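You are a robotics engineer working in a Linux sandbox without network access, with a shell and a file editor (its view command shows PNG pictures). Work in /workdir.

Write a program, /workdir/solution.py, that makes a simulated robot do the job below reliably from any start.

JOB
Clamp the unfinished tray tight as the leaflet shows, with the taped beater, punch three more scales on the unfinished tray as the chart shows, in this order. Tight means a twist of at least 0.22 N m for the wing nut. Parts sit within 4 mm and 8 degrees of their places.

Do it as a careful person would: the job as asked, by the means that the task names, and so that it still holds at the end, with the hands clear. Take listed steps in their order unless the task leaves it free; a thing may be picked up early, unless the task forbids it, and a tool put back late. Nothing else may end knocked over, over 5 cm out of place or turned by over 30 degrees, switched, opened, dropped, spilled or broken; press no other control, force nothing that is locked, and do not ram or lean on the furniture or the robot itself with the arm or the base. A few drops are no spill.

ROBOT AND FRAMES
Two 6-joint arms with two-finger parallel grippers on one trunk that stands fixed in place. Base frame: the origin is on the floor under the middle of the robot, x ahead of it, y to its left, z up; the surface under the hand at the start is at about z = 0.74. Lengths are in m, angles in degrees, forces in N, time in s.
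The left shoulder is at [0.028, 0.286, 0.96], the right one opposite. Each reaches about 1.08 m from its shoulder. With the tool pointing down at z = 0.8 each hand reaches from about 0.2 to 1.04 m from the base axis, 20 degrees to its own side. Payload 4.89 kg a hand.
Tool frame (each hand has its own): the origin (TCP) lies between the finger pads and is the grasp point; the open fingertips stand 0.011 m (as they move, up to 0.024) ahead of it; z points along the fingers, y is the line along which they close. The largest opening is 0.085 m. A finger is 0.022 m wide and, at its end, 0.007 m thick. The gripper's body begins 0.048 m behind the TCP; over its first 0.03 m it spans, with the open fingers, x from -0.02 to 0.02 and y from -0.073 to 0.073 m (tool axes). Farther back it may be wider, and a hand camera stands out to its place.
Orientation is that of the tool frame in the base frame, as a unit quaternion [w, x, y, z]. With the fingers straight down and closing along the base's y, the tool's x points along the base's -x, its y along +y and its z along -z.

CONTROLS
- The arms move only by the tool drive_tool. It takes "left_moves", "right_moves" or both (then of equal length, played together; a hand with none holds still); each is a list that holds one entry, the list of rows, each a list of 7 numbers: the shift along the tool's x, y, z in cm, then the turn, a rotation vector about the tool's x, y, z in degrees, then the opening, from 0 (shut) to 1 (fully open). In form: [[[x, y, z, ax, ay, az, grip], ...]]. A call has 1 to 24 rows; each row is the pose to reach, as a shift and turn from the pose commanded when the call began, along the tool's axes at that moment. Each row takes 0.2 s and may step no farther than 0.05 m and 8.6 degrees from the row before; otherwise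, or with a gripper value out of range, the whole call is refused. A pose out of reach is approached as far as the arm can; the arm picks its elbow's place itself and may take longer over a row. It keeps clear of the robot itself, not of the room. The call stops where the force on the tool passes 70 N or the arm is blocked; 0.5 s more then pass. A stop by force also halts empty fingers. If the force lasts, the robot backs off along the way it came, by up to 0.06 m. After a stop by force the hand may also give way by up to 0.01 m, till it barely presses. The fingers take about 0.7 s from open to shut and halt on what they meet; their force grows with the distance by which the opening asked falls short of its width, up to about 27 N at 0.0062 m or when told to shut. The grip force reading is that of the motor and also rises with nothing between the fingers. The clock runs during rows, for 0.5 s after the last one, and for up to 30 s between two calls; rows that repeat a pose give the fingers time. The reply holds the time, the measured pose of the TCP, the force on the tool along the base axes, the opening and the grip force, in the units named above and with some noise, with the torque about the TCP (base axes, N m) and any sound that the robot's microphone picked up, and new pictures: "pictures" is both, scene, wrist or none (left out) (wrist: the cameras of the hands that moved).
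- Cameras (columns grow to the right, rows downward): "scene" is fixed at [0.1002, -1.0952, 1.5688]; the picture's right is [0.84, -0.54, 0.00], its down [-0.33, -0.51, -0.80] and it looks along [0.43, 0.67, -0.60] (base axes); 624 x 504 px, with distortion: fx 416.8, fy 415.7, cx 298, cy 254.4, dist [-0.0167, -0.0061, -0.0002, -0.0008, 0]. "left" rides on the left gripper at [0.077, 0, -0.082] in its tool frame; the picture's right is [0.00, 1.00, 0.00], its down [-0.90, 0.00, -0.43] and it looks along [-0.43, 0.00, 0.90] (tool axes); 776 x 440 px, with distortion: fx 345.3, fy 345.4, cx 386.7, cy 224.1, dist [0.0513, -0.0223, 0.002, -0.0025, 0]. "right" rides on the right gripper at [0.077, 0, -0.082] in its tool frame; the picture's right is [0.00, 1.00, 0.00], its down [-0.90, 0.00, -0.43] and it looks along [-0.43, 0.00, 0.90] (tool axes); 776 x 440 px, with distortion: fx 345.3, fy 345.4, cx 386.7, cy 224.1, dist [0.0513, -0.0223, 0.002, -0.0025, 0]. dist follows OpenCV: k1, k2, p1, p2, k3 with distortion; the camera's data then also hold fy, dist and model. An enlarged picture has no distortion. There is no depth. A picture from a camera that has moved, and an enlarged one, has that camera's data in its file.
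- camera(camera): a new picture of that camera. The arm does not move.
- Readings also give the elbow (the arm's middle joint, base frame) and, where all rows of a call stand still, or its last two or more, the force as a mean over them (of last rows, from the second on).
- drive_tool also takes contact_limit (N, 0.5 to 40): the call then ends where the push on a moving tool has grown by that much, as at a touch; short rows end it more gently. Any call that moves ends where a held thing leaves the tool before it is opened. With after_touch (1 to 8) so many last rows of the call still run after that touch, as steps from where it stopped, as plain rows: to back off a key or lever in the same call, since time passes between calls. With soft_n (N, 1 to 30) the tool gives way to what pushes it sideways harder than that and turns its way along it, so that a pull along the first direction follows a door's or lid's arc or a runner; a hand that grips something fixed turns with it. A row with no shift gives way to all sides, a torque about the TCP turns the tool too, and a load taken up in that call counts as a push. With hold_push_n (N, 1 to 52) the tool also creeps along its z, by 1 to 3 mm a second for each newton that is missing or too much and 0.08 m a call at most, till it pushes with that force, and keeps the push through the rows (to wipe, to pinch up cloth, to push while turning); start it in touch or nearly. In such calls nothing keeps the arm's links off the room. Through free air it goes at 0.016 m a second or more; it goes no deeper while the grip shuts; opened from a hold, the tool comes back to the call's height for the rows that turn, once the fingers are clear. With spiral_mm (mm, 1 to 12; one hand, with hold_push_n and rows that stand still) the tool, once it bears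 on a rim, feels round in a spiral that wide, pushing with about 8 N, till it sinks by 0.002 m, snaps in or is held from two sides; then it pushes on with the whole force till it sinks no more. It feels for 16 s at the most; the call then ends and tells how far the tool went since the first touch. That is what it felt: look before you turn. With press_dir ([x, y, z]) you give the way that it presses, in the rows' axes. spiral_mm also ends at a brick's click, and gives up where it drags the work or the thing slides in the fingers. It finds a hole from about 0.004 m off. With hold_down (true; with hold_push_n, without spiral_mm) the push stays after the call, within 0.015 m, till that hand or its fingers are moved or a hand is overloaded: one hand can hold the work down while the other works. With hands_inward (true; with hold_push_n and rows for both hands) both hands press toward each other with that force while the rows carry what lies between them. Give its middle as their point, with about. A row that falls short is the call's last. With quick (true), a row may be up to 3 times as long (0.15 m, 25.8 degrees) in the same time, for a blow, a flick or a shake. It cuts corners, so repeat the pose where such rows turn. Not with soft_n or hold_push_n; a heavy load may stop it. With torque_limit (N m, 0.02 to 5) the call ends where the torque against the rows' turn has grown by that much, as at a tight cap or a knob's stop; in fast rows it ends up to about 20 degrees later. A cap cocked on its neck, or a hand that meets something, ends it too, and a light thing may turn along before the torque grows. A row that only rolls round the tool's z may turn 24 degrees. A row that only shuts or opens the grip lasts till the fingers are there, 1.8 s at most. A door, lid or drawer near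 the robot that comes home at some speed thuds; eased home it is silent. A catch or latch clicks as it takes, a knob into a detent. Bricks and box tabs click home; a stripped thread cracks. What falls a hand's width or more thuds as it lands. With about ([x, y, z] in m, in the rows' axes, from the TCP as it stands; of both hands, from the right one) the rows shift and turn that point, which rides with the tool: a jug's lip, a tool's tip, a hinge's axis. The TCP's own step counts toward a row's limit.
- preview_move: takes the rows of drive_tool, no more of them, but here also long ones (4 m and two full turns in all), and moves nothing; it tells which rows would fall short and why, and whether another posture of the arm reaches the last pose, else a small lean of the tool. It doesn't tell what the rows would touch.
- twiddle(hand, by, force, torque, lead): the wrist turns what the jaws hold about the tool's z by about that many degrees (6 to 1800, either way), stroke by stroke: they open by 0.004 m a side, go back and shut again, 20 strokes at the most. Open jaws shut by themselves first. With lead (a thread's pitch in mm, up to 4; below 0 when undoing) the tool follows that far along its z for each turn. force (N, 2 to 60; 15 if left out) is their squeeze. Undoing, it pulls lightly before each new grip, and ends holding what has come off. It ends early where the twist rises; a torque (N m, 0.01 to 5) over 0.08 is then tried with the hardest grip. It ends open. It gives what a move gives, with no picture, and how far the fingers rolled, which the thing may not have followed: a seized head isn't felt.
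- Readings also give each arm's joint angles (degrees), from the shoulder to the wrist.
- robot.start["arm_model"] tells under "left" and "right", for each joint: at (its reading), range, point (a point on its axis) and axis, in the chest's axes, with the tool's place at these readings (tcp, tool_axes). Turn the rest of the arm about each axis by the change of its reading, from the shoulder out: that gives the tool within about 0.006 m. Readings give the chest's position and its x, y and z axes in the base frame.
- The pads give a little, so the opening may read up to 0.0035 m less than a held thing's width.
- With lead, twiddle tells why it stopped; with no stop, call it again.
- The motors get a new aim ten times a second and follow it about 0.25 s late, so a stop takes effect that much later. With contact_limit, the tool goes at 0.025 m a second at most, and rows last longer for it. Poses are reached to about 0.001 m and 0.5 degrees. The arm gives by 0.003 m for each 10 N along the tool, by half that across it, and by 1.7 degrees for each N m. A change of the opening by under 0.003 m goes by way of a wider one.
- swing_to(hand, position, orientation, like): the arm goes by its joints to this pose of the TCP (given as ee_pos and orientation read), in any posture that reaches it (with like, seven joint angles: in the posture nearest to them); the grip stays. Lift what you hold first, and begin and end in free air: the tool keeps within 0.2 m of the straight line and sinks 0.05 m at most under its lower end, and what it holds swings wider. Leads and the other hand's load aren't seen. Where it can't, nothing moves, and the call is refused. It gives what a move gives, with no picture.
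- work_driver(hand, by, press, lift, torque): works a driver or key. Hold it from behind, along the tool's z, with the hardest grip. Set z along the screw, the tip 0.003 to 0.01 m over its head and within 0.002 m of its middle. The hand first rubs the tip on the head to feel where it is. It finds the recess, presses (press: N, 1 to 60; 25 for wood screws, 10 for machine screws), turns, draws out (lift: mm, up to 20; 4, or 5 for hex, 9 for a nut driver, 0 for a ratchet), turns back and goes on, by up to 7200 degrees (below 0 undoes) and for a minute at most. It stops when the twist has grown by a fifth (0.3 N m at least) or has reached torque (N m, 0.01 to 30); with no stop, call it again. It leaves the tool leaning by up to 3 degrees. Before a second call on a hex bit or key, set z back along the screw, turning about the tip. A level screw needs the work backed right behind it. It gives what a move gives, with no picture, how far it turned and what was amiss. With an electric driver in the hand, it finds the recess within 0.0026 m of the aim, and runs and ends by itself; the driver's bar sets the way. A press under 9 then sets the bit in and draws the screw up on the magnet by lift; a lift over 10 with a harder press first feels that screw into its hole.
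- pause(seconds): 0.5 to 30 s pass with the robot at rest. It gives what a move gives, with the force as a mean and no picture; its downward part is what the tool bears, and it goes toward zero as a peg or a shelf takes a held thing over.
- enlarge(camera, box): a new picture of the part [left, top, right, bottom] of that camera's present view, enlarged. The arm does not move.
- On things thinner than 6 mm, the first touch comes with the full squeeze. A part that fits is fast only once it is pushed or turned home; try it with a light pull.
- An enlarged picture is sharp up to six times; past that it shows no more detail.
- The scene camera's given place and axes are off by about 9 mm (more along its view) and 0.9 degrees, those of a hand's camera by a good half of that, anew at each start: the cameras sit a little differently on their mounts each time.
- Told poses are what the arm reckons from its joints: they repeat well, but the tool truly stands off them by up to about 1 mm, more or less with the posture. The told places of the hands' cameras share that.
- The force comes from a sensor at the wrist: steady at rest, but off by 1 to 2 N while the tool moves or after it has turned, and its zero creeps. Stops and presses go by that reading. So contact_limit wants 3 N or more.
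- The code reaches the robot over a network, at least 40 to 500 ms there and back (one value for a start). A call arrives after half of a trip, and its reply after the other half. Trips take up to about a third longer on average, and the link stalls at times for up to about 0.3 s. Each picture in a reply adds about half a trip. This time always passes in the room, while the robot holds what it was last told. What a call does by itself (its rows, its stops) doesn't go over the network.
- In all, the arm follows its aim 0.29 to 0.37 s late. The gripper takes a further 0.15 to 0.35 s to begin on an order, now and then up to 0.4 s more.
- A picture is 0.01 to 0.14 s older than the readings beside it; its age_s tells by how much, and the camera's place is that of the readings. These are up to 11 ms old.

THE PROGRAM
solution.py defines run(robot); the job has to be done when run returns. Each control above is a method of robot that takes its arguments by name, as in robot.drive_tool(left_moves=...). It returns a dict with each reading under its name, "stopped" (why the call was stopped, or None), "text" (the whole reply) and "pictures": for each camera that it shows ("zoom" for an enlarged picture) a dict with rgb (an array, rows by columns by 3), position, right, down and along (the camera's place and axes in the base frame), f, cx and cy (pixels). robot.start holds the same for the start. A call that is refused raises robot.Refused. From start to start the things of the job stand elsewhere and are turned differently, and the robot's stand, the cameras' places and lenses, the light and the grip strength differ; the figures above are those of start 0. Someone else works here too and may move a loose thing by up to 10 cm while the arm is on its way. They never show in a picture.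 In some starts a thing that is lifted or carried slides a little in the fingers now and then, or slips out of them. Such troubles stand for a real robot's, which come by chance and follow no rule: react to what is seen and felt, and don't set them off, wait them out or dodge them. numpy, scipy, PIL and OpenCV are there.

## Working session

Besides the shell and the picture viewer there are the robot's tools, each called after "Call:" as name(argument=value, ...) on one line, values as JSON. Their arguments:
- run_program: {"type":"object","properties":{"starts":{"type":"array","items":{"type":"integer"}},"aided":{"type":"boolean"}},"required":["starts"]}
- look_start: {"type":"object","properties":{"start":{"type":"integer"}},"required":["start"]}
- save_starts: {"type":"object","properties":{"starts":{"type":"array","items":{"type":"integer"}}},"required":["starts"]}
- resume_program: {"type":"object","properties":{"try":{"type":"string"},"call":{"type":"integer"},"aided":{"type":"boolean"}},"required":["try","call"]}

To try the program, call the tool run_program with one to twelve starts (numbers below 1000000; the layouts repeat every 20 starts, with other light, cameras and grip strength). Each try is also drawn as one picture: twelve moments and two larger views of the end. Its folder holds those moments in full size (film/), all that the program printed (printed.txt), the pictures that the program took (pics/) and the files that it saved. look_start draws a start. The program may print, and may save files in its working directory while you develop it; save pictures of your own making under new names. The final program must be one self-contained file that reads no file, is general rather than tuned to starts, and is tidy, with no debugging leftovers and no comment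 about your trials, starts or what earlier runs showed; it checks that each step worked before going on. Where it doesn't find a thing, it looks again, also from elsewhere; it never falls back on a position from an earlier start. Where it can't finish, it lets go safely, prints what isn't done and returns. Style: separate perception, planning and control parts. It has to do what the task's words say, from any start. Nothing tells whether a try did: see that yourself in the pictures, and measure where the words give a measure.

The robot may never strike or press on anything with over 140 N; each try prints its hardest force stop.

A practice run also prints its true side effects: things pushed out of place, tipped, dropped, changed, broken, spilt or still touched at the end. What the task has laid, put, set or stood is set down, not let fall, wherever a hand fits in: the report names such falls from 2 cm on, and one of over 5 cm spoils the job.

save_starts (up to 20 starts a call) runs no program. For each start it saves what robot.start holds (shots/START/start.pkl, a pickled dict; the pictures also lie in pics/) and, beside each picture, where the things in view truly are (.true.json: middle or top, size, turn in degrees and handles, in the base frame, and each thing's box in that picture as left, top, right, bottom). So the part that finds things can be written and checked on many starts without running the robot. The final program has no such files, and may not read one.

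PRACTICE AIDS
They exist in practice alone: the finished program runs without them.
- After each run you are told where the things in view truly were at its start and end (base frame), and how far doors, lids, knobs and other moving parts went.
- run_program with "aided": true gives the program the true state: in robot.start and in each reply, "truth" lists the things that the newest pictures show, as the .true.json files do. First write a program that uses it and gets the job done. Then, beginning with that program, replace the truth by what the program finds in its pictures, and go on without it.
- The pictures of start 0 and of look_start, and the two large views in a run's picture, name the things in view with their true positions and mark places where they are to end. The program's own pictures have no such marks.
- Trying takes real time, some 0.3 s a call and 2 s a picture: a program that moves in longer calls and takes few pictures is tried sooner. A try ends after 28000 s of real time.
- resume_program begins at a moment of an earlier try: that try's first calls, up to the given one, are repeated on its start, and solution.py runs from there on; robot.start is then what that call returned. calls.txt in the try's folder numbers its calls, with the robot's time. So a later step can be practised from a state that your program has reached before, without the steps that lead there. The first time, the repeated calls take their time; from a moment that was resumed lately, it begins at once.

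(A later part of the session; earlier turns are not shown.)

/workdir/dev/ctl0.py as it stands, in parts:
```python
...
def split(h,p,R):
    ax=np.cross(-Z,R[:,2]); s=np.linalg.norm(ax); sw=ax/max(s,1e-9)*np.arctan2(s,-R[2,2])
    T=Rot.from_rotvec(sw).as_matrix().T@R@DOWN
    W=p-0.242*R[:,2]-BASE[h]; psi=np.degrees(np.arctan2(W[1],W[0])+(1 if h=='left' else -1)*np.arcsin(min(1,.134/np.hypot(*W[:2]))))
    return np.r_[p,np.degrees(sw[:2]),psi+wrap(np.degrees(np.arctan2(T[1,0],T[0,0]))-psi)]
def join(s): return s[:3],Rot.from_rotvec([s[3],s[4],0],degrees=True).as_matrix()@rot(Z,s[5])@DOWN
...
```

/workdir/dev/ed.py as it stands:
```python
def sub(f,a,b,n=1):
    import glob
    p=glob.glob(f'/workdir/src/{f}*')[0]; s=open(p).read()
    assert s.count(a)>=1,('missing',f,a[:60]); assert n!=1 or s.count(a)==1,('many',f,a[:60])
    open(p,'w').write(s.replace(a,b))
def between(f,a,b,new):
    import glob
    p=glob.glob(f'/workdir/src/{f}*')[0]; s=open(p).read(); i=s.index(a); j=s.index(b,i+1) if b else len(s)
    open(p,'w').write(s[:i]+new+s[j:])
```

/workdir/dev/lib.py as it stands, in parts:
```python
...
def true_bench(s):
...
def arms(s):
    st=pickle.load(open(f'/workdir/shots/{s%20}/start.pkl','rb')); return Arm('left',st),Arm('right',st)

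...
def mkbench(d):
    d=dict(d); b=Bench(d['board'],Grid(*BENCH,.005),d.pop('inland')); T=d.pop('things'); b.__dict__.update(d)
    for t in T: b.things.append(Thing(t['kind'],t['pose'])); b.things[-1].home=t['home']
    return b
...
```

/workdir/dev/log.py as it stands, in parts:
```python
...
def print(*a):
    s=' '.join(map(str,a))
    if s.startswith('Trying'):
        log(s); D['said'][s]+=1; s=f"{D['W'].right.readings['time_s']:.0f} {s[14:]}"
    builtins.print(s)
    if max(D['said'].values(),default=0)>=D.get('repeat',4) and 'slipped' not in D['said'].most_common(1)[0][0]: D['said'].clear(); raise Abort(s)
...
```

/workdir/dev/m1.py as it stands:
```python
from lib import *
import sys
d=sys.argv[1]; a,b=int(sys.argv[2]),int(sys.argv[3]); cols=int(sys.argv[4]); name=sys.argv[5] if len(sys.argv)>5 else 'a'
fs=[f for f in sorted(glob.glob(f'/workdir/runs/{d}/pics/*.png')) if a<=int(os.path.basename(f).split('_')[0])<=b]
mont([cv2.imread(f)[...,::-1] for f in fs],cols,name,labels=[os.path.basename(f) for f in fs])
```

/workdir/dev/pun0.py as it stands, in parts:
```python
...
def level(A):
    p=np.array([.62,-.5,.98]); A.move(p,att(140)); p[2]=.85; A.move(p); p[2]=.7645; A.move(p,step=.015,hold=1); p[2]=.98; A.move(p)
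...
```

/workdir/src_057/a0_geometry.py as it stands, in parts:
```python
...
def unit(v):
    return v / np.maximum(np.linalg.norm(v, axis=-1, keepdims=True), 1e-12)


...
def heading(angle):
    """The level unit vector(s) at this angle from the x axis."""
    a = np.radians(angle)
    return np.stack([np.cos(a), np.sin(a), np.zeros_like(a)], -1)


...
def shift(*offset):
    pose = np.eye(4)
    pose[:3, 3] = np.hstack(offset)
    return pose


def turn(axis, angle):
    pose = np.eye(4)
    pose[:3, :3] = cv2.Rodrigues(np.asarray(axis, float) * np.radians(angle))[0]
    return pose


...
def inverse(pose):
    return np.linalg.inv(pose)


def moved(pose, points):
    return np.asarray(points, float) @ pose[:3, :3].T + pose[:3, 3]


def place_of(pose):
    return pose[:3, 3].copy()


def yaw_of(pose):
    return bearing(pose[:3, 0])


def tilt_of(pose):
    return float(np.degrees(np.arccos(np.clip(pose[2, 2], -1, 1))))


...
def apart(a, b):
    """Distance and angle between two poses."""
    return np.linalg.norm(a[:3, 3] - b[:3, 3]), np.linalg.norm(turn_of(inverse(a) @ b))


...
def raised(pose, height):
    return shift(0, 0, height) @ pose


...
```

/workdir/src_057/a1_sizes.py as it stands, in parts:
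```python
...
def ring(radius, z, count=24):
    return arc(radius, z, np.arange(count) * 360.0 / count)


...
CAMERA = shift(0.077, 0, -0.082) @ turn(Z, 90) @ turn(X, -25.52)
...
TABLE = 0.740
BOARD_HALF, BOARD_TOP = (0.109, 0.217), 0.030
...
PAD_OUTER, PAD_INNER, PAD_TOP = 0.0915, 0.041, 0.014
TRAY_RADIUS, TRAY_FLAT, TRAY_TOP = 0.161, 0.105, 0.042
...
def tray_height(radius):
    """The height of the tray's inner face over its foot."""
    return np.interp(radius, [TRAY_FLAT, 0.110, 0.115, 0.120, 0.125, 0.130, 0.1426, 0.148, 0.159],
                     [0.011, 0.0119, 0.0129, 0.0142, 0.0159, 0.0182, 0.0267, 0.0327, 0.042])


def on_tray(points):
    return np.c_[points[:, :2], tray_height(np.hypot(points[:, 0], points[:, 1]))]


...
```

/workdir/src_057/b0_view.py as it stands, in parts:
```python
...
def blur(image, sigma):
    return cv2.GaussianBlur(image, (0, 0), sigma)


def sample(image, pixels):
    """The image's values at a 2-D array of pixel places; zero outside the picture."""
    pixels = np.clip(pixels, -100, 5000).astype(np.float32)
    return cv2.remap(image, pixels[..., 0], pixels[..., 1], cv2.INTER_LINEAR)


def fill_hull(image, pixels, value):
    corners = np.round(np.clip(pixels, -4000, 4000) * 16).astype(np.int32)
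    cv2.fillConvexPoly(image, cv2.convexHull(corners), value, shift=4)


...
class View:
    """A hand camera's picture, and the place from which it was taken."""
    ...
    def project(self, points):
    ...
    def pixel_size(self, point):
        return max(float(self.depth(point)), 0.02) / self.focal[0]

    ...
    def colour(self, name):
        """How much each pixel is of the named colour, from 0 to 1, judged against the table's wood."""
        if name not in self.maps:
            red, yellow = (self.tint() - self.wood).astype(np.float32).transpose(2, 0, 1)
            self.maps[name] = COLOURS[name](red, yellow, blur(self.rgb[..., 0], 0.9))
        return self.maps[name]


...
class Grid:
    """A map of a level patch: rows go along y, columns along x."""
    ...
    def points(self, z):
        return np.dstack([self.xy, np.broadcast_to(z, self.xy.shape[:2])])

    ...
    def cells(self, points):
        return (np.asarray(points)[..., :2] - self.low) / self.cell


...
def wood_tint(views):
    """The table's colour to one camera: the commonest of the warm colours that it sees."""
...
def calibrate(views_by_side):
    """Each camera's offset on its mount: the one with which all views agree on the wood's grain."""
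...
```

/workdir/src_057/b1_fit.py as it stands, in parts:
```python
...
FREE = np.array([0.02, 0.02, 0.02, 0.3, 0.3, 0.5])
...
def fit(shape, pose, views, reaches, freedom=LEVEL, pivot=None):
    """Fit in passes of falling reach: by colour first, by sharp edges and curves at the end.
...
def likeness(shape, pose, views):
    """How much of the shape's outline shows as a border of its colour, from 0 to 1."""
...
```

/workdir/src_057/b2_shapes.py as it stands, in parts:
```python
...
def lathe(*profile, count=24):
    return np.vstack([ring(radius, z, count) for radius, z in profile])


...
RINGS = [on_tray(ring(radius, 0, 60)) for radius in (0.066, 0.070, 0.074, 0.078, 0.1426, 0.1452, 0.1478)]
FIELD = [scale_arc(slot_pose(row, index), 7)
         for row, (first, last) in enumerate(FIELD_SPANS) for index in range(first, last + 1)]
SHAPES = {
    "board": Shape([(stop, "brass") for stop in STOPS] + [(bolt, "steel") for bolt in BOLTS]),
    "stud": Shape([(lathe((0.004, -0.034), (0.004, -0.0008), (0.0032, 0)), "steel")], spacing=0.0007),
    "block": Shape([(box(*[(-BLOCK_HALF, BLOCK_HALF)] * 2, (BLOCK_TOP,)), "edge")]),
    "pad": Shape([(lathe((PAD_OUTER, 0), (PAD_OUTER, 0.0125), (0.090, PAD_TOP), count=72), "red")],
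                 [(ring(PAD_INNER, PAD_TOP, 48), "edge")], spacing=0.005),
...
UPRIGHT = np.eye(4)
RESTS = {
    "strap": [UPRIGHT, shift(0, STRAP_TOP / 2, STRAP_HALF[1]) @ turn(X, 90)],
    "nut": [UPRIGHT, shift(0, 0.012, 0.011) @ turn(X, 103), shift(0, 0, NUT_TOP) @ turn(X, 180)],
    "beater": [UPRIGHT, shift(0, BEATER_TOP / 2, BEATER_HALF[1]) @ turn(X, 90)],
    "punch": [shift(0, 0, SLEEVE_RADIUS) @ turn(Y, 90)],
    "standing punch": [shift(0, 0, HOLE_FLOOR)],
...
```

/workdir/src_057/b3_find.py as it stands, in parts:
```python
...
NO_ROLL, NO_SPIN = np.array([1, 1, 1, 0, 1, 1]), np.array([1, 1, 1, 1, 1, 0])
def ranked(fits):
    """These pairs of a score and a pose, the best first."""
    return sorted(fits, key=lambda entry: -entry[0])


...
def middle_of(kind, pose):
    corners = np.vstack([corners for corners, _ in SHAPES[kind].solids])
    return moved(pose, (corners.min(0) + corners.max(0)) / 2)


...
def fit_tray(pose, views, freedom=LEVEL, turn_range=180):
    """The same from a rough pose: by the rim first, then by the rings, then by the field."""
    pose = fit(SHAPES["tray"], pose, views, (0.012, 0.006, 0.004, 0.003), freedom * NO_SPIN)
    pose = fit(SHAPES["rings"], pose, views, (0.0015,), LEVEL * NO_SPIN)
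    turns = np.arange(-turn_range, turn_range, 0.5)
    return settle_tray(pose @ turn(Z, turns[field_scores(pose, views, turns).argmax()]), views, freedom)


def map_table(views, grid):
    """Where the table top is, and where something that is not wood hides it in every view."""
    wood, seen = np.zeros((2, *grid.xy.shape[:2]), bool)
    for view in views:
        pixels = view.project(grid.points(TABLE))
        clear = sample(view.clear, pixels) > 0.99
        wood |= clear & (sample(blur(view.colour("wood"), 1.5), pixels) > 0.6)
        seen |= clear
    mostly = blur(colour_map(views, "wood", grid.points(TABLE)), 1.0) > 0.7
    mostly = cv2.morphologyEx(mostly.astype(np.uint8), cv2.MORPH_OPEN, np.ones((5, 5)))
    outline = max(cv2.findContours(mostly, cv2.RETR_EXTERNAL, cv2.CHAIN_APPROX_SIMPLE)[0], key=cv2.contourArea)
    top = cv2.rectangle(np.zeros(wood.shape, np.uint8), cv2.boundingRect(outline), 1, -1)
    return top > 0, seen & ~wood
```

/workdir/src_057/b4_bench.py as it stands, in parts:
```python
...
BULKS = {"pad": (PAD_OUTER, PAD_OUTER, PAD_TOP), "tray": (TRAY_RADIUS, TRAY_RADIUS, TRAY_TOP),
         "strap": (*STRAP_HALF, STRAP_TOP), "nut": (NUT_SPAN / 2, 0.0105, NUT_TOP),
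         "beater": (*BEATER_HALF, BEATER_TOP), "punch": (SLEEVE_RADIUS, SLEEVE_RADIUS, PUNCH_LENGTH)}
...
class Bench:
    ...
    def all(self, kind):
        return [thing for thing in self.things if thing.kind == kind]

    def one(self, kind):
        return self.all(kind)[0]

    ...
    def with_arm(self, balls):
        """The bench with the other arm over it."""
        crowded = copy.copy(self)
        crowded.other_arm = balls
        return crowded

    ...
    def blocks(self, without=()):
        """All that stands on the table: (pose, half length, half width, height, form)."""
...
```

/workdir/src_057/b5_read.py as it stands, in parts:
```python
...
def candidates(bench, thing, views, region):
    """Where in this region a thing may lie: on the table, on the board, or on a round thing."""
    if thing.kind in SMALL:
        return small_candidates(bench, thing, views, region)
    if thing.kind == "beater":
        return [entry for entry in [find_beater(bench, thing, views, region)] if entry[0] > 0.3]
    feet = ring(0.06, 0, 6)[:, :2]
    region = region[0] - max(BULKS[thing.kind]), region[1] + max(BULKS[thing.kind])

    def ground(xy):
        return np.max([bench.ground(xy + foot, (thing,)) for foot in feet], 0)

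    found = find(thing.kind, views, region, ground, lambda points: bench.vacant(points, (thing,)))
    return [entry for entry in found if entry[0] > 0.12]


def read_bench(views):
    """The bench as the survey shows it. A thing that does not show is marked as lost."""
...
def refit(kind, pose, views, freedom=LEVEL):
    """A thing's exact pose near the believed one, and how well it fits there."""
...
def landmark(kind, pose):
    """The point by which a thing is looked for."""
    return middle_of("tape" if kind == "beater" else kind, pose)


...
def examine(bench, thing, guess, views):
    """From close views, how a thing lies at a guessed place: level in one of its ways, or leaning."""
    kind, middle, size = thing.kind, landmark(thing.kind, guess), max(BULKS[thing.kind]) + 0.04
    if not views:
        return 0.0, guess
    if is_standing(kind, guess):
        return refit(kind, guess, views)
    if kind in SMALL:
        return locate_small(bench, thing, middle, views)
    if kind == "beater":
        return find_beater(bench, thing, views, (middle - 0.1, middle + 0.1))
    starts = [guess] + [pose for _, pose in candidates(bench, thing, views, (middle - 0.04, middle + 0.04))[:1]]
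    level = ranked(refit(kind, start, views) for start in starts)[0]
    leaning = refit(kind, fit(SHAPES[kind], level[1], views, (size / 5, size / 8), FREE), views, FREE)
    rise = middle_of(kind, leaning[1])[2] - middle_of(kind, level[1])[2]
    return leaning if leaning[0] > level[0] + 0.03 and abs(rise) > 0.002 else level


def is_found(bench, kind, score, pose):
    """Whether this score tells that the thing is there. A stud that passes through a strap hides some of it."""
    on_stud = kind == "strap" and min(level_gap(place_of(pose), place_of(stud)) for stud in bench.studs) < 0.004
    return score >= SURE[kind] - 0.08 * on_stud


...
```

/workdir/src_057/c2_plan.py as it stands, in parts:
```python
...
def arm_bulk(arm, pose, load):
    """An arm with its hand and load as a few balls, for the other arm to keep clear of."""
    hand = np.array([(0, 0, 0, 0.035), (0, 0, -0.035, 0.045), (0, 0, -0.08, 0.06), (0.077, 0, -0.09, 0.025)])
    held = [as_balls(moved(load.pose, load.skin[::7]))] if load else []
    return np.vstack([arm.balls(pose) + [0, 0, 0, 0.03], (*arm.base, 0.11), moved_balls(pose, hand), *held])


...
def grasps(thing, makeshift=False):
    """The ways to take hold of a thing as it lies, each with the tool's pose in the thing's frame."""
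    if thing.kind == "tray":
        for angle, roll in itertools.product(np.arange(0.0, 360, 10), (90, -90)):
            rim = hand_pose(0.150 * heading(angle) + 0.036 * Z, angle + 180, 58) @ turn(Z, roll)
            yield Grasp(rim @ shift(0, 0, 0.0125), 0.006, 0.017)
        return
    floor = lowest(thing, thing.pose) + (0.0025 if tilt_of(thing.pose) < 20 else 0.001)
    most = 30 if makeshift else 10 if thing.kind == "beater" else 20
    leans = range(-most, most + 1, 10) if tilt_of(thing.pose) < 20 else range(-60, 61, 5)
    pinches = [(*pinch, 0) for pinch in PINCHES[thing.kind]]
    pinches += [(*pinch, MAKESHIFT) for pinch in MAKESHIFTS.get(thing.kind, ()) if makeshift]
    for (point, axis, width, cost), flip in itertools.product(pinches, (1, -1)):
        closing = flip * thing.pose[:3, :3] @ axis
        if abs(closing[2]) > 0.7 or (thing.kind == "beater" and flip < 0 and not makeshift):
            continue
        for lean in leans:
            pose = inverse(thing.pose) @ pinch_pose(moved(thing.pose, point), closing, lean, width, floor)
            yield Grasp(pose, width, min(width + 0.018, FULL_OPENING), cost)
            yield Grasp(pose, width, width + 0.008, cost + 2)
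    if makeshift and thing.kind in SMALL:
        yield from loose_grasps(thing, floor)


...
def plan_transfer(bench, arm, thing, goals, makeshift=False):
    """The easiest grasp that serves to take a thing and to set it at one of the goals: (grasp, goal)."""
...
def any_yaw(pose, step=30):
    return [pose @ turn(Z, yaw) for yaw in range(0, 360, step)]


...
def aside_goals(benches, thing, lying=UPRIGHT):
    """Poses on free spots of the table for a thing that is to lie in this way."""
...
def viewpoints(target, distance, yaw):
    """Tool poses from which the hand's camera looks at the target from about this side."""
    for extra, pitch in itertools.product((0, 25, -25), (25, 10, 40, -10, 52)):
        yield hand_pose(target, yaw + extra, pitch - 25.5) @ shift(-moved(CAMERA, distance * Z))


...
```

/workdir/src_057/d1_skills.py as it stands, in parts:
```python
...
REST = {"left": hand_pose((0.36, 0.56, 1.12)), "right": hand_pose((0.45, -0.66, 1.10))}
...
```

```bash
cd /workdir/dev; export OMP_NUM_THREADS=1; cat >> lib.py <<'E'

def picrun(d):
    """views of a final-build run, with mounts found again"""
    P={}
    for f in glob.glob(f'/workdir/runs/{d}/pics/*.json'):
        n,c=os.path.basename(f)[:-5].split('_')
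        if int(n): P[int(n)]=(c,f)
    def view(n,mount=None,wood=None,opening=.085):
        j=json.load(open(P[n][1])); j['rgb']=cv2.imread(P[n][1][:-4]+'png')[...,::-1]
        R=Rotation.from_matrix(np.c_[j['right'],j['down'],j['along']]).as_matrix()@CAMERA[:3,:3].T
        return View(j,np.array(j['position'])-R@CAMERA[:3,3],opening,mount,wood)
    cache=f'/workdir/dev/pr_{d}.pkl'
    if not os.path.exists(cache):
        V={s:[view(n) for n in sorted(P) if P[n][0]==s][:k] for s,k in(('left',2),('right',8))}
        M,_=calibrate(V); W={s:wood_tint(V[s]) for s in V}
        for s in V:
            for v in V[s]: v.wood=W[s]
        b=read_bench(V['left']+V['right']); B=dict(b.__dict__); B['things']=[dict(kind=t.kind,home=t.home,pose=t.pose) for t in b.things]; B.pop('grid'); B['inland']=B['inland']>0
        pickle.dump((M,W,B),open(cache,'wb'))
    M,W,B=pickle.load(open(cache,'rb'))
    return mkbench(B),lambda n,opening=.085:view(n,M['right'],W['right'],opening)
E
cat > t70.py <<'E'
from lib import *
b,V=picrun('057_start321'); pad=b.one('pad'); pad.lost=True
ps=lambda s,p:f'{s:.2f} {middle_of("pad",p)} t{tilt_of(p):.1f}'
far=[V(n) for n in(77,79,81)]; near=[V(n) for n in(85,87)]; c=np.array([.6,-.35,.78])
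F=candidates(b,pad,far,(c-.21,c+.21)); print([ps(*f) for f in F]); print(ps(*examine(b,pad,F[0][1],near)))
g=F[0][1]
for lean in (0,20,40):
  for ax in heading(np.arange(0.,360,60))[:6 if lean else 1]:
    t0=time.time(); p=fit(SHAPES['pad'],g@turn(ax,lean),near,(.04,.03,.02),FREE*NO_SPIN); print(lean,ps(*refit('pad',p,near,FREE)),f'{time.time()-t0:.2f}')
E
python t70.py; python m1.py 057_start314 44 135 5 c
```

```text
['0.25 [ 0.5967 -0.3212  0.777 ] t0.0']
0.21 [ 0.6009 -0.322   0.777 ] t0.0
0 0.94 [ 0.5934 -0.3199  0.7775] t20.3 0.03
20 0.94 [ 0.5934 -0.3199  0.7775] t20.3 0.03
20 0.94 [ 0.5934 -0.3199  0.7775] t20.3 0.04
20 0.94 [ 0.5934 -0.3199  0.7775] t20.3 0.04
20 0.94 [ 0.5934 -0.3199  0.7775] t20.3 0.04
20 0.94 [ 0.5934 -0.3198  0.7775] t20.3 0.04
20 0.94 [ 0.5934 -0.3199  0.7775] t20.3 0.04
40 0.94 [ 0.5934 -0.3199  0.7775] t20.3 0.04
40 0.94 [ 0.5934 -0.3198  0.7775] t20.3 0.04
40 0.94 [ 0.5934 -0.3198  0.7775] t20.3 0.04
40 0.36 [ 0.5775 -0.3087  0.7628] t57.8 0.04
40 0.40 [ 0.5778 -0.3064  0.7661] t59.1 0.03
40 0.28 [ 0.5921 -0.3298  0.7169] t53.8 0.03
```

View /workdir/view/c.png

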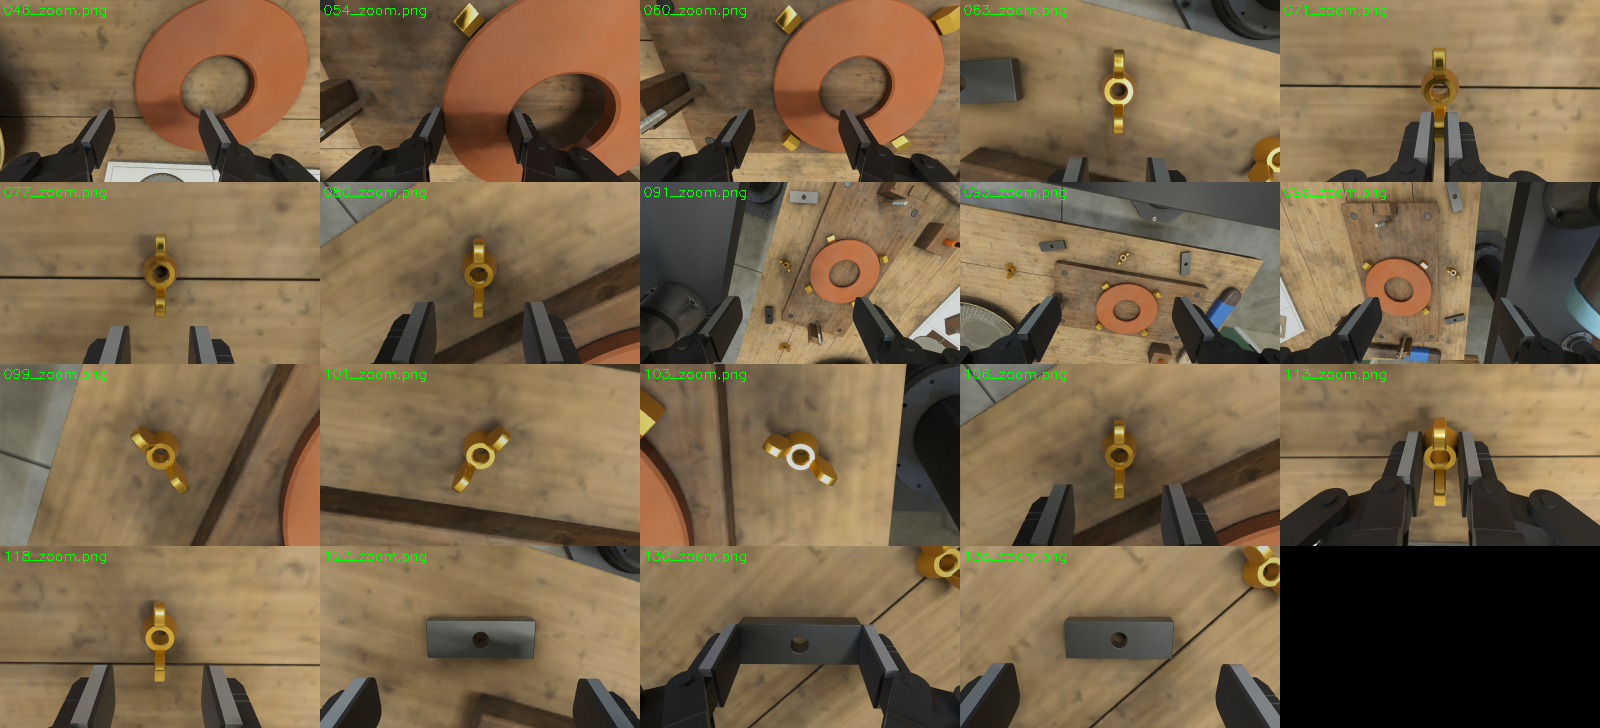

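```bash
cd /workdir/dev; export OMP_NUM_THREADS=1; python - <<'E'
from ed import *
sub('b5','''    rise = middle_of(kind, leaning[1])[2] - middle_of(kind, level[1])[2]
    return leaning if leaning[0] > level[0] + 0.03 and abs(rise) > 0.002 else level
''','''    rise = middle_of(kind, leaning[1])[2] - middle_of(kind, level[1])[2]
    is_off_level = abs(rise) > 0.002 or tilt_of(leaning[1]) > 2.5
    return leaning if leaning[0] > level[0] + 0.03 and is_off_level else level
''')
E
python t70.py | head -2
cat > t71.py <<'E'
from lib import *
from multiprocessing import Pool
_b,_V=picrun('057_start321'); V0=_V(85); WOOD=V0.wood
wood=np.median(V0.rgb[:60,-200:].reshape(-1,3),0); red=V0.rgb[V0.colour('red')>.9].mean(0); v=_V(100); brass=v.rgb[v.colour('brass')>.9].mean(0)
def height(b,xy,th):
    H=np.full(len(xy),TABLE)
    for pose,hx,hy,top,form in b.blocks((th,b.one('tray'))):
        q=(np.c_[xy,0*xy[:,0]]-pose[:3,3])@pose[:3,:3]
        ins=np.hypot(q[:,0],q[:,1])<hx if form in('post','pad') else (abs(q[:,0])<hx)&(abs(q[:,1])<hy)
        H[ins]=np.maximum(H[ins],pose[2,3]+top)
    return H
def rest(b,th,xy,yaw):
    R=BULKS[th.kind][0]; g=Grid((-R,-R),(R,R),.007).xy.reshape(-1,2); r=np.hypot(*g.T); g=g[(r<R)&(r>(PAD_INNER if th.kind=='pad' else -1))]
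    U=np.vstack([np.c_[g,0*g[:,0]],ring(R,0,90)]); 
    if th.kind=='tray': U[:,2]=tray_height(np.hypot(U[:,0],U[:,1]))-tray_height(0)
    G=Grid(xy-.2,xy+.2,.002); H=height(b,G.xy.reshape(-1,2),th).reshape(G.xy.shape[:2]); best=(9,None)
    for t in range(0,56,2):
        for ax in heading(np.arange(0.,360,15))[:24 if t else 1]:
            T=shift(xy,0)@turn(ax,t); P=moved(T,U); c=np.round(G.cells(P)).astype(int); z=(H[c[:,1],c[:,0]]-P[:,2]).max()
            if z<best[0]-1e-4: best=(z,raised(T,z)@turn(Z,yaw))
    return best[1]
def shot(kind,pose,point,dist,radius,yaw,rng):
    tool=next(viewpoints(point,dist,yaw)); C=tool@CAMERA; f=345/2/np.clip(345*radius/dist/440,1/12,.5)
    v=View(dict(rgb=np.zeros((440,776,3)),f=f,cx=388,cy=220,right=C[:3,0],down=C[:3,1],along=C[:3,2]),place_of(tool),.085,np.eye(4),WOOD)
    im=np.zeros((440,776,3),np.uint8); im[:]=wood; pr=lambda P:v.project(moved(pose,P))
    if kind=='pad': fill_hull(im,pr(SHAPES['pad'].solids[0][0]),red.tolist()); fill_hull(im,pr(ring(PAD_INNER,PAD_TOP,48)),wood.tolist())
    else:
        fill_hull(im,pr(lathe((.16,.04),(.105,0),count=90)),(60,55,45)); fill_hull(im,pr(SHAPES['tray'].solids[0][0]),brass.tolist()); fill_hull(im,pr(on_tray(ring(.153,0,90))),(60,55,45))
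        for l in RINGS+FIELD: cv2.polylines(im,[np.round(pr(l)*16).astype(np.int32)],False,(200,190,160),1,cv2.LINE_AA,4)
    v.rgb=blur(im.astype(np.float32),.7)+rng.normal(0,2,im.shape).astype(np.float32); v.rgb=v.rgb.clip(0,255); return v
def case(i):
    rng=np.random.default_rng(i); kind=('pad','tray')[i%2]; b=None
    while b is None or not b.all(kind) or not b.all('tray') or not b.all('pad'): s=rng.integers(20); b,st=true_bench(s)
    th=b.one(kind)
    if kind=='tray': b.one('pad').pose=raised(b.board,BOARD_TOP)
    u=rng.uniform(.15,.95); xy=(u*b.board+(1-u)*th.pose)[:2,3]+rng.normal(0,.02,2); true=rest(b,th,xy,rng.uniform(0,360)); th.lost=True
    return rng,s,b,th,true
def one(i):
    rng,s,b,th,true=case(i); kind=th.kind; t0=time.time()
    last=place_of(true)+rng.normal(0,.03,3); th.pose=shift(last[:2],.87); place=np.r_[last[:2],b.ground(last[:2])+.03]
    far=[shot(kind,true,place,.41,.252,y,rng) for y in(-70,10,90)]; F=candidates(b,th,far,(place-.21,place+.21)); ok=False; sc=0
    for _,g in F[:3]:
        size=max(BULKS[kind]); near=[shot(kind,true,landmark(kind,g),.24+size,size+.025,y,rng) for y in(-70,10)]
        sc,p=examine(b,th,g,near)
        if is_found(b,kind,sc,p): ok=np.linalg.norm(place_of(p-true))<.002 and tilt_of(inverse(p)@true)<2; break
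    return i,kind,ok,round(tilt_of(true)),place_of(true-b.board).round(3),len(F),round(sc,2),round(time.time()-t0,1)
if __name__=='__main__':
    with Pool(2) as P: R=P.map(one,range(int(sys.argv[1])))
    for k in('pad','tray'): print(k,np.mean([r[2] for r in R if r[1]==k]),sorted(r[3] for r in R if r[1]==k),np.mean([r[-1] for r in R if r[1]==k]))
    for r in R:
        if not r[2]: print(r)
E
timeout 120 python t71.py 80
```

```text
['0.25 [ 0.5967 -0.3212  0.777 ] t0.0']
0.94 [ 0.5934 -0.3198  0.7775] t20.3
pad 1.0 [0, 0, 0, 6, 6, 6, 6, 6, 6, 6, 8, 8, 8, 8, 8, 8, 10, 12, 14, 16, 16, 16, 16, 18, 18, 18, 18, 18, 20, 20, 20, 24, 24, 24, 24, 26, 26, 26, 26, 26] 0.4699999999999999
tray 0.45 [0, 0, 0, 0, 0, 0, 0, 6, 8, 8, 12, 14, 14, 18, 20, 20, 22, 24, 24, 26, 26, 30, 30, 30, 30, 30, 30, 32, 32, 32, 34, 36, 38, 38, 38, 40, 40, 40, 40, 42] 0.8175000000000001
(1, 'tray', False, 18, array([ 0.028, -0.064,  0.079]), 0, 0, 0.3)
(5, 'tray', False, 30, array([ 0.057, -0.083,  0.076]), 0, 0, 0.7)
(7, 'tray', False, 20, array([ 0.012, -0.073,  0.082]), 0, 0, 0.3)
(11, 'tray', False, 38, array([ 0.048, -0.218,  0.078]), 0, 0, 0.2)
(13, 'tray', False, 30, array([ 0.055, -0.077,  0.077]), 0, 0, 0.3)
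(15, 'tray', False, 24, array([-0.003, -0.101,  0.09 ]), 0, 0, 0.3)
(21, 'tray', False, 36, array([ 0.038, -0.139,  0.09 ]), 0, 0, 0.4)
(29, 'tray', False, 40, array([ 0.055, -0.189,  0.08 ]), 0, 0, 0.3)
(33, 'tray', False, 32, array([ 0.096, -0.186,  0.065]), 0, 0, 0.3)
(35, 'tray', False, 40, array([ 0.048, -0.209,  0.08 ]), 0, 0, 0.3)
(37, 'tray', False, 40, array([ 0.035, -0.143,  0.094]), 0, 0, 0.3)
(39, 'tray', False, 32, array([ 0.09 , -0.216,  0.063]), 0, 0, 0.3)
(41, 'tray', False, 30, array([ 0.072, -0.095,  0.067]), 0, 0, 0.4)
(45, 'tray', False, 38, array([ 0.058, -0.162,  0.078]), 0, 0, 0.4)
(47, 'tray', False, 30, array([ 0.004, -0.15 ,  0.107]), 0, 0, 0.3)
(49, 'tray', False, 30, array([ 0.099, -0.208,  0.061]), 0, 0, 0.3)
(53, 'tray', False, 42, array([ 0.046, -0.163,  0.086]), 0, 0, 0.3)
(57, 'tray', False, 30, array([ 0.111, -0.187,  0.059]), 0, 0, 0.4)
(59, 'tray', False, 38, array([ 0.058, -0.1  ,  0.078]), 0, 0, 0.4)
(61, 'tray', False, 40, array([ 0.052, -0.133,  0.08 ]), 0, 0, 0.3)
(69, 'tray', False, 24, array([ 0.125, -0.213,  0.046]), 0, 0, 0.2)
(71, 'tray', False, 32, array([ 0.086, -0.205,  0.067]), 0, 0, 0.3)
```

```bash
cd /workdir/dev; export OMP_NUM_THREADS=1; python - <<'E'
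from ed import *
sub('b3_find','def map_table','''def find_leaning_tray(views, region):
    """The tray's best pose in this region, at any height and lean, by its brass rim: (likeness, pose)."""
    shape, grid, peaks, brass = SHAPES["tray"], Grid(*region, 0.01), [], 0.0
    places = np.array([grid.points(TABLE + height) for height in np.arange(0, 0.3, grid.cell)])
    for view in views:
        spread = blur(view.colour("brass") * view.clear, 0.008 / view.pixel_size(places.mean((0, 1, 2))))
        brass = brass + sample(np.minimum(spread, 0.2), view.project(np.vstack(places))).reshape(places.shape[:3])
    for lean, axis in itertools.product((12, 24, 36), heading(np.arange(0.0, 360, 20))):
        rim = np.round(moved(turn(axis, lean), ring(TRAY_RADIUS, TRAY_TOP)) / grid.cell).astype(int)
        votes = sum(np.roll(brass, -cells, (2, 1, 0)) for cells in rim)
        peaks.append((votes.max(), shift(places.reshape(-1, 3)[votes.argmax()]) @ turn(axis, lean)))
    reaches = 0.03, 0.02, 0.012, 0.006, 0.003
    poses = [fit(shape, pose, views, reaches, FREE * NO_SPIN) for _, pose in ranked(peaks)[:6]]
    return ranked((likeness(shape, pose, views), pose) for pose in poses)[0]


def map_table''')
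sub('b5','''    return [entry for entry in found if entry[0] > 0.12]
''','''    if thing.kind == "tray":
        found += [entry for entry in [find_leaning_tray(views, region)] if tilt_of(entry[1]) > 5]
    return [entry for entry in ranked(found) if entry[0] > 0.12]
''')
E
timeout 120 python t71.py 80
cat > t72.py <<'E'
from lib import *
b,V=picrun('057_start321'); tr=b.one('tray'); c=place_of(tr.pose); print(c)
vs=[V(n) for n in(98,100,102)]; t0=time.time(); s,p=find_leaning_tray(vs,(c-.3,c+.44)); print(s,place_of(p),tilt_of(p),time.time()-t0)
# lean the world instead of the tray: real pictures, moved cameras
for ax,l in((X,25),(Y,-35),(X+Y,30)):
    M=shift(c+.07*Z)@turn(unit(ax),l)@shift(-c); W=[]
    for v in vs: w=copy.copy(v); w.pose=M@v.pose; w.tool=M@v.tool; W.append(w)
    F=candidates(b,tr,W,(c-.21,c+.21)); s,p=examine(b,tr,F[0][1],W[:2]); print([round(f[0],2) for f in F],s,apart(p,M@tr.pose))
E
python t72.py
cat > t73.py <<'E'
from t71 import *
def plan(i):
    rng,s,b,th,true=case(i); th.pose=true; th.lost=False; L,R=arms(s); t0=time.time()
    goals=any_yaw(raised(b.board,BOARD_TOP),30) if th.kind=='pad' else [b.board@shift(0,0,BOARD_TOP+PAD_TOP)@turn(Z,-90)]
    S=[(b.with_arm(arm_bulk(O,REST[side],None)),A) for A,O,side in((R,L,'left'),(L,R,'right'))]; out='NONE'
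    if plan_transfer(*S[0],th,goals): out='direct'
    else:
        for k,lying in enumerate((RESTS.get(th.kind,[UPRIGHT])[0],th.pose)):
            G=aside_goals([b],th,lying)
            if out=='NONE' and any(plan_transfer(*x,th,G,True) for x in S): out=f'aside{k}'
    return i,th.kind,round(tilt_of(true)),place_of(true-b.board).round(3),out,round(time.time()-t0)
if __name__=='__main__':
    import collections
    with Pool(2) as P: R=P.map(plan,range(int(sys.argv[1])),1)
    print(collections.Counter((r[1],r[4]) for r in R))
    for r in R:
        if r[4] not in('direct','aside0'): print(r)
E
timeout 200 python t73.py 50
```

```text
pad 1.0 [0, 0, 0, 6, 6, 6, 6, 6, 6, 6, 8, 8, 8, 8, 8, 8, 10, 12, 14, 16, 16, 16, 16, 18, 18, 18, 18, 18, 20, 20, 20, 24, 24, 24, 24, 26, 26, 26, 26, 26] 0.45499999999999996
tray 1.0 [0, 0, 0, 0, 0, 0, 0, 6, 8, 8, 12, 14, 14, 18, 20, 20, 22, 24, 24, 26, 26, 30, 30, 30, 30, 30, 30, 32, 32, 32, 34, 36, 38, 38, 38, 40, 40, 40, 40, 42] 2.185
[ 0.6237 -0.6803  0.74  ]
0.09267609907935064 [ 0.6223 -0.6831  1.0291] 14.077256656803016 0.3464343547821045
[0.42] 0.5793606042861938 (np.float64(0.006443168284025097), np.float64(3.6956623936007964))
[0.42] 0.5943328142166138 (np.float64(0.007267339323331398), np.float64(4.114532192657926))
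[0.42] 0.565227746963501 (np.float64(0.005669559554446455), np.float64(3.312372403330332))
Counter({('tray', 'direct'): 25, ('pad', 'direct'): 20, ('pad', 'aside1'): 3, ('pad', 'aside0'): 2})
(14, 'pad', 24, array([ 0.095, -0.131,  0.037]), 'aside1', 24)
(30, 'pad', 24, array([ 0.098, -0.039,  0.037]), 'aside1', 30)
(34, 'pad', 26, array([ 0.087, -0.009,  0.043]), 'aside1', 39)
```

```bash
cd /workdir/dev; export OMP_NUM_THREADS=1; cat > t74.py <<'E'
from lib import *
from multiprocessing import Pool
def job(a):
    d,ns=a; b,V=picrun(d); tr=b.one('tray'); o=[d]
    if ns is None:
        ns=sorted(int(os.path.basename(f).split('_')[0]) for f in glob.glob(f'/workdir/runs/{d}/pics/*_zoom.json'))[-2:]; tr.pose=b.board@shift(0,0,.044)@turn(Z,-90)
    vs=[V(n) for n in ns]; s0,T=fit_tray(tr.pose,vs); c=place_of(T); o.append(f'level {s0:.2f} rim {likeness(SHAPES["tray"],T,vs):.2f}')
    e=lambda p,t:f'{(1000*place_of(inverse(t)@p)).round(1)} t{tilt_of(inverse(t)@p):.1f} y{yaw_of(inverse(t)@p):.1f}'
    for ax,l in((X,25),(Y,-35),(X-Y,9)):
        M=shift(c+.05*Z)@turn(unit(ax),l)@shift(-c); W=[]
        for v in vs: w=copy.copy(v); w.pose=M@v.pose; w.tool=M@v.tool; W.append(w)
        F=candidates(b,tr,W,(c-.21,c+.21))
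        if not F: o.append('none'); continue
        s,p=examine(b,tr,F[0][1],W[:2]); o.append(f'{[round(f[0],2) for f in F]} {e(F[0][1],M@T)} -> {s:.2f} {e(p,M@T)}')
    return '\n'.join(o)
with Pool(2) as P:
    for o in P.imap(job,[('057_start321',(98,100,102))]+[(f'057_start{s}',None) for s in(314,316,318,319,323)]): print(o,flush=True)
E
timeout 200 python t74.py
```

```text
057_start321
level 0.93 rim 0.13
[0.42] [ 2.   1.7 -3.5] t1.8 y92.2 -> 0.58 [ 2.6  1.5 -5.7] t3.5 y1.1
[0.42] [ 2.   1.7 -3.6] t1.8 y95.2 -> 0.59 [ 3.   1.7 -6.4] t3.9 y1.3
[0.42] [ 2.   1.7 -3.5] t1.8 y94.7 -> 0.60 [ 3.   1.7 -6.4] t3.9 y1.4
057_start314
level 1.14 rim 0.07
[0.46, 0.15] [ 0.   1.8 -3.4] t2.0 y92.0 -> 1.28 [-0.5 -0.2  1.4] t0.2 y-0.1
[0.46] [-0.1  1.8 -3.5] t2.0 y83.2 -> 1.28 [-0.5 -0.2  1.4] t0.2 y-0.1
[0.46] [-0.   1.8 -3.4] t1.9 y89.8 -> 1.28 [-0.5 -0.2  1.4] t0.2 y-0.1
057_start316
level 1.06 rim 0.01
[0.35, 0.14] [-0.1  2.4 -4.8] t2.2 y90.5 -> 1.10 [-0.4 -0.1  1. ] t0.2 y-0.1
[0.35] [-0.1  2.4 -4.8] t2.2 y94.9 -> 1.10 [-0.4 -0.1  1. ] t0.2 y-0.1
[0.35] [-0.1  2.4 -4.8] t2.2 y92.6 -> 1.10 [-0.4 -0.1  1. ] t0.2 y-0.1
057_start318
level 1.07 rim 0.02
[0.4, 0.13] [-0.2  1.8 -4.2] t2.0 y85.0 -> 1.25 [-0.6 -0.4  1.7] t0.1 y-0.1
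[0.4] [-0.2  1.7 -4.2] t2.0 y91.9 -> 1.24 [-0.6 -0.4  1.7] t0.1 y-0.1
[0.4] [-0.1  1.7 -4.1] t2.0 y89.9 -> 1.24 [-0.6 -0.4  1.7] t0.1 y-0.1
057_start319
level 1.11 rim 0.10
[0.45, 0.16, 0.12] [-0.3  1.8 -2.7] t1.8 y85.2 -> 1.27 [-0.6 -0.3  1.6] t0.1 y-0.1
[0.46] [-0.3  1.8 -2.7] t1.8 y91.9 -> 1.27 [-0.6 -0.3  1.6] t0.1 y-0.1
[0.45] [-0.1  1.8 -2.6] t1.9 y90.0 -> 1.27 [-0.6 -0.3  1.6] t0.1 y-0.1
057_start323
level 1.02 rim 0.07
[0.44, 0.15] [-0.2  1.7 -3.1] t2.0 y89.3 -> 1.28 [-0.7 -0.2  1.7] t0.2 y-0.2
[0.44] [-0.2  1.7 -3.1] t2.0 y89.3 -> 1.28 [-0.7 -0.2  1.7] t0.2 y-0.2
[0.44] [-0.2  1.7 -3.1] t2.0 y91.4 -> 1.28 [-0.7 -0.2  1.7] t0.2 y-0.2
```

```bash
cd /workdir && ls && diff -r src src_057 && cmp solution.py solution_057.py; cat build.sh; wc -l solution.py
```

```text
build.sh
dev
pics
runs
shots
solution.py
solution_057.py
src
src_055
src_057
start0
view
diff -r src/b3_find.py src_057/b3_find.py
122,137d121
< def find_leaning_tray(views, region):
<     """The tray's best pose in this region, at any height and lean, by its brass rim: (likeness, pose)."""
<     shape, grid, peaks, brass = SHAPES["tray"], Grid(*region, 0.01), [], 0.0
<     places = np.array([grid.points(TABLE + height) for height in np.arange(0, 0.3, grid.cell)])
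<     for view in views:
<         spread = blur(view.colour("brass") * view.clear, 0.008 / view.pixel_size(places.mean((0, 1, 2))))
<         brass = brass + sample(np.minimum(spread, 0.2), view.project(np.vstack(places))).reshape(places.shape[:3])
<     for lean, axis in itertools.product((12, 24, 36), heading(np.arange(0.0, 360, 20))):
<         rim = np.round(moved(turn(axis, lean), ring(TRAY_RADIUS, TRAY_TOP)) / grid.cell).astype(int)
<         votes = sum(np.roll(brass, -cells, (2, 1, 0)) for cells in rim)
<         peaks.append((votes.max(), shift(places.reshape(-1, 3)[votes.argmax()]) @ turn(axis, lean)))
<     reaches = 0.03, 0.02, 0.012, 0.006, 0.003
<     poses = [fit(shape, pose, views, reaches, FREE * NO_SPIN) for _, pose in ranked(peaks)[:6]]
<     return ranked((likeness(shape, pose, views), pose) for pose in poses)[0]
< 
< 
diff -r src/b5_read.py src_057/b5_read.py
20,22c20
<     if thing.kind == "tray":
<         found += [entry for entry in [find_leaning_tray(views, region)] if tilt_of(entry[1]) > 5]
<     return [entry for entry in ranked(found) if entry[0] > 0.12]
---
>     return [entry for entry in found if entry[0] > 0.12]
154,155c152
<     is_off_level = abs(rise) > 0.002 or tilt_of(leaning[1]) > 2.5
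<     return leaning if leaning[0] > level[0] + 0.03 and is_off_level else level
---
>     return leaning if leaning[0] > level[0] + 0.03 and abs(rise) > 0.002 else level
#!/bin/bash
# build.sh [final | extra.py ...]
cd /workdir
if [ "$1" = final ]; then cat src/*.py > solution.py; else cat src/*.py dev/log.py "$@" > solution.py; fi
python -c "import ast;ast.parse(open('/workdir/solution.py').read())"; python -m pyflakes solution.py 2>/dev/null | grep -v redefinition; wc -l solution.py
2776 solution.py
```

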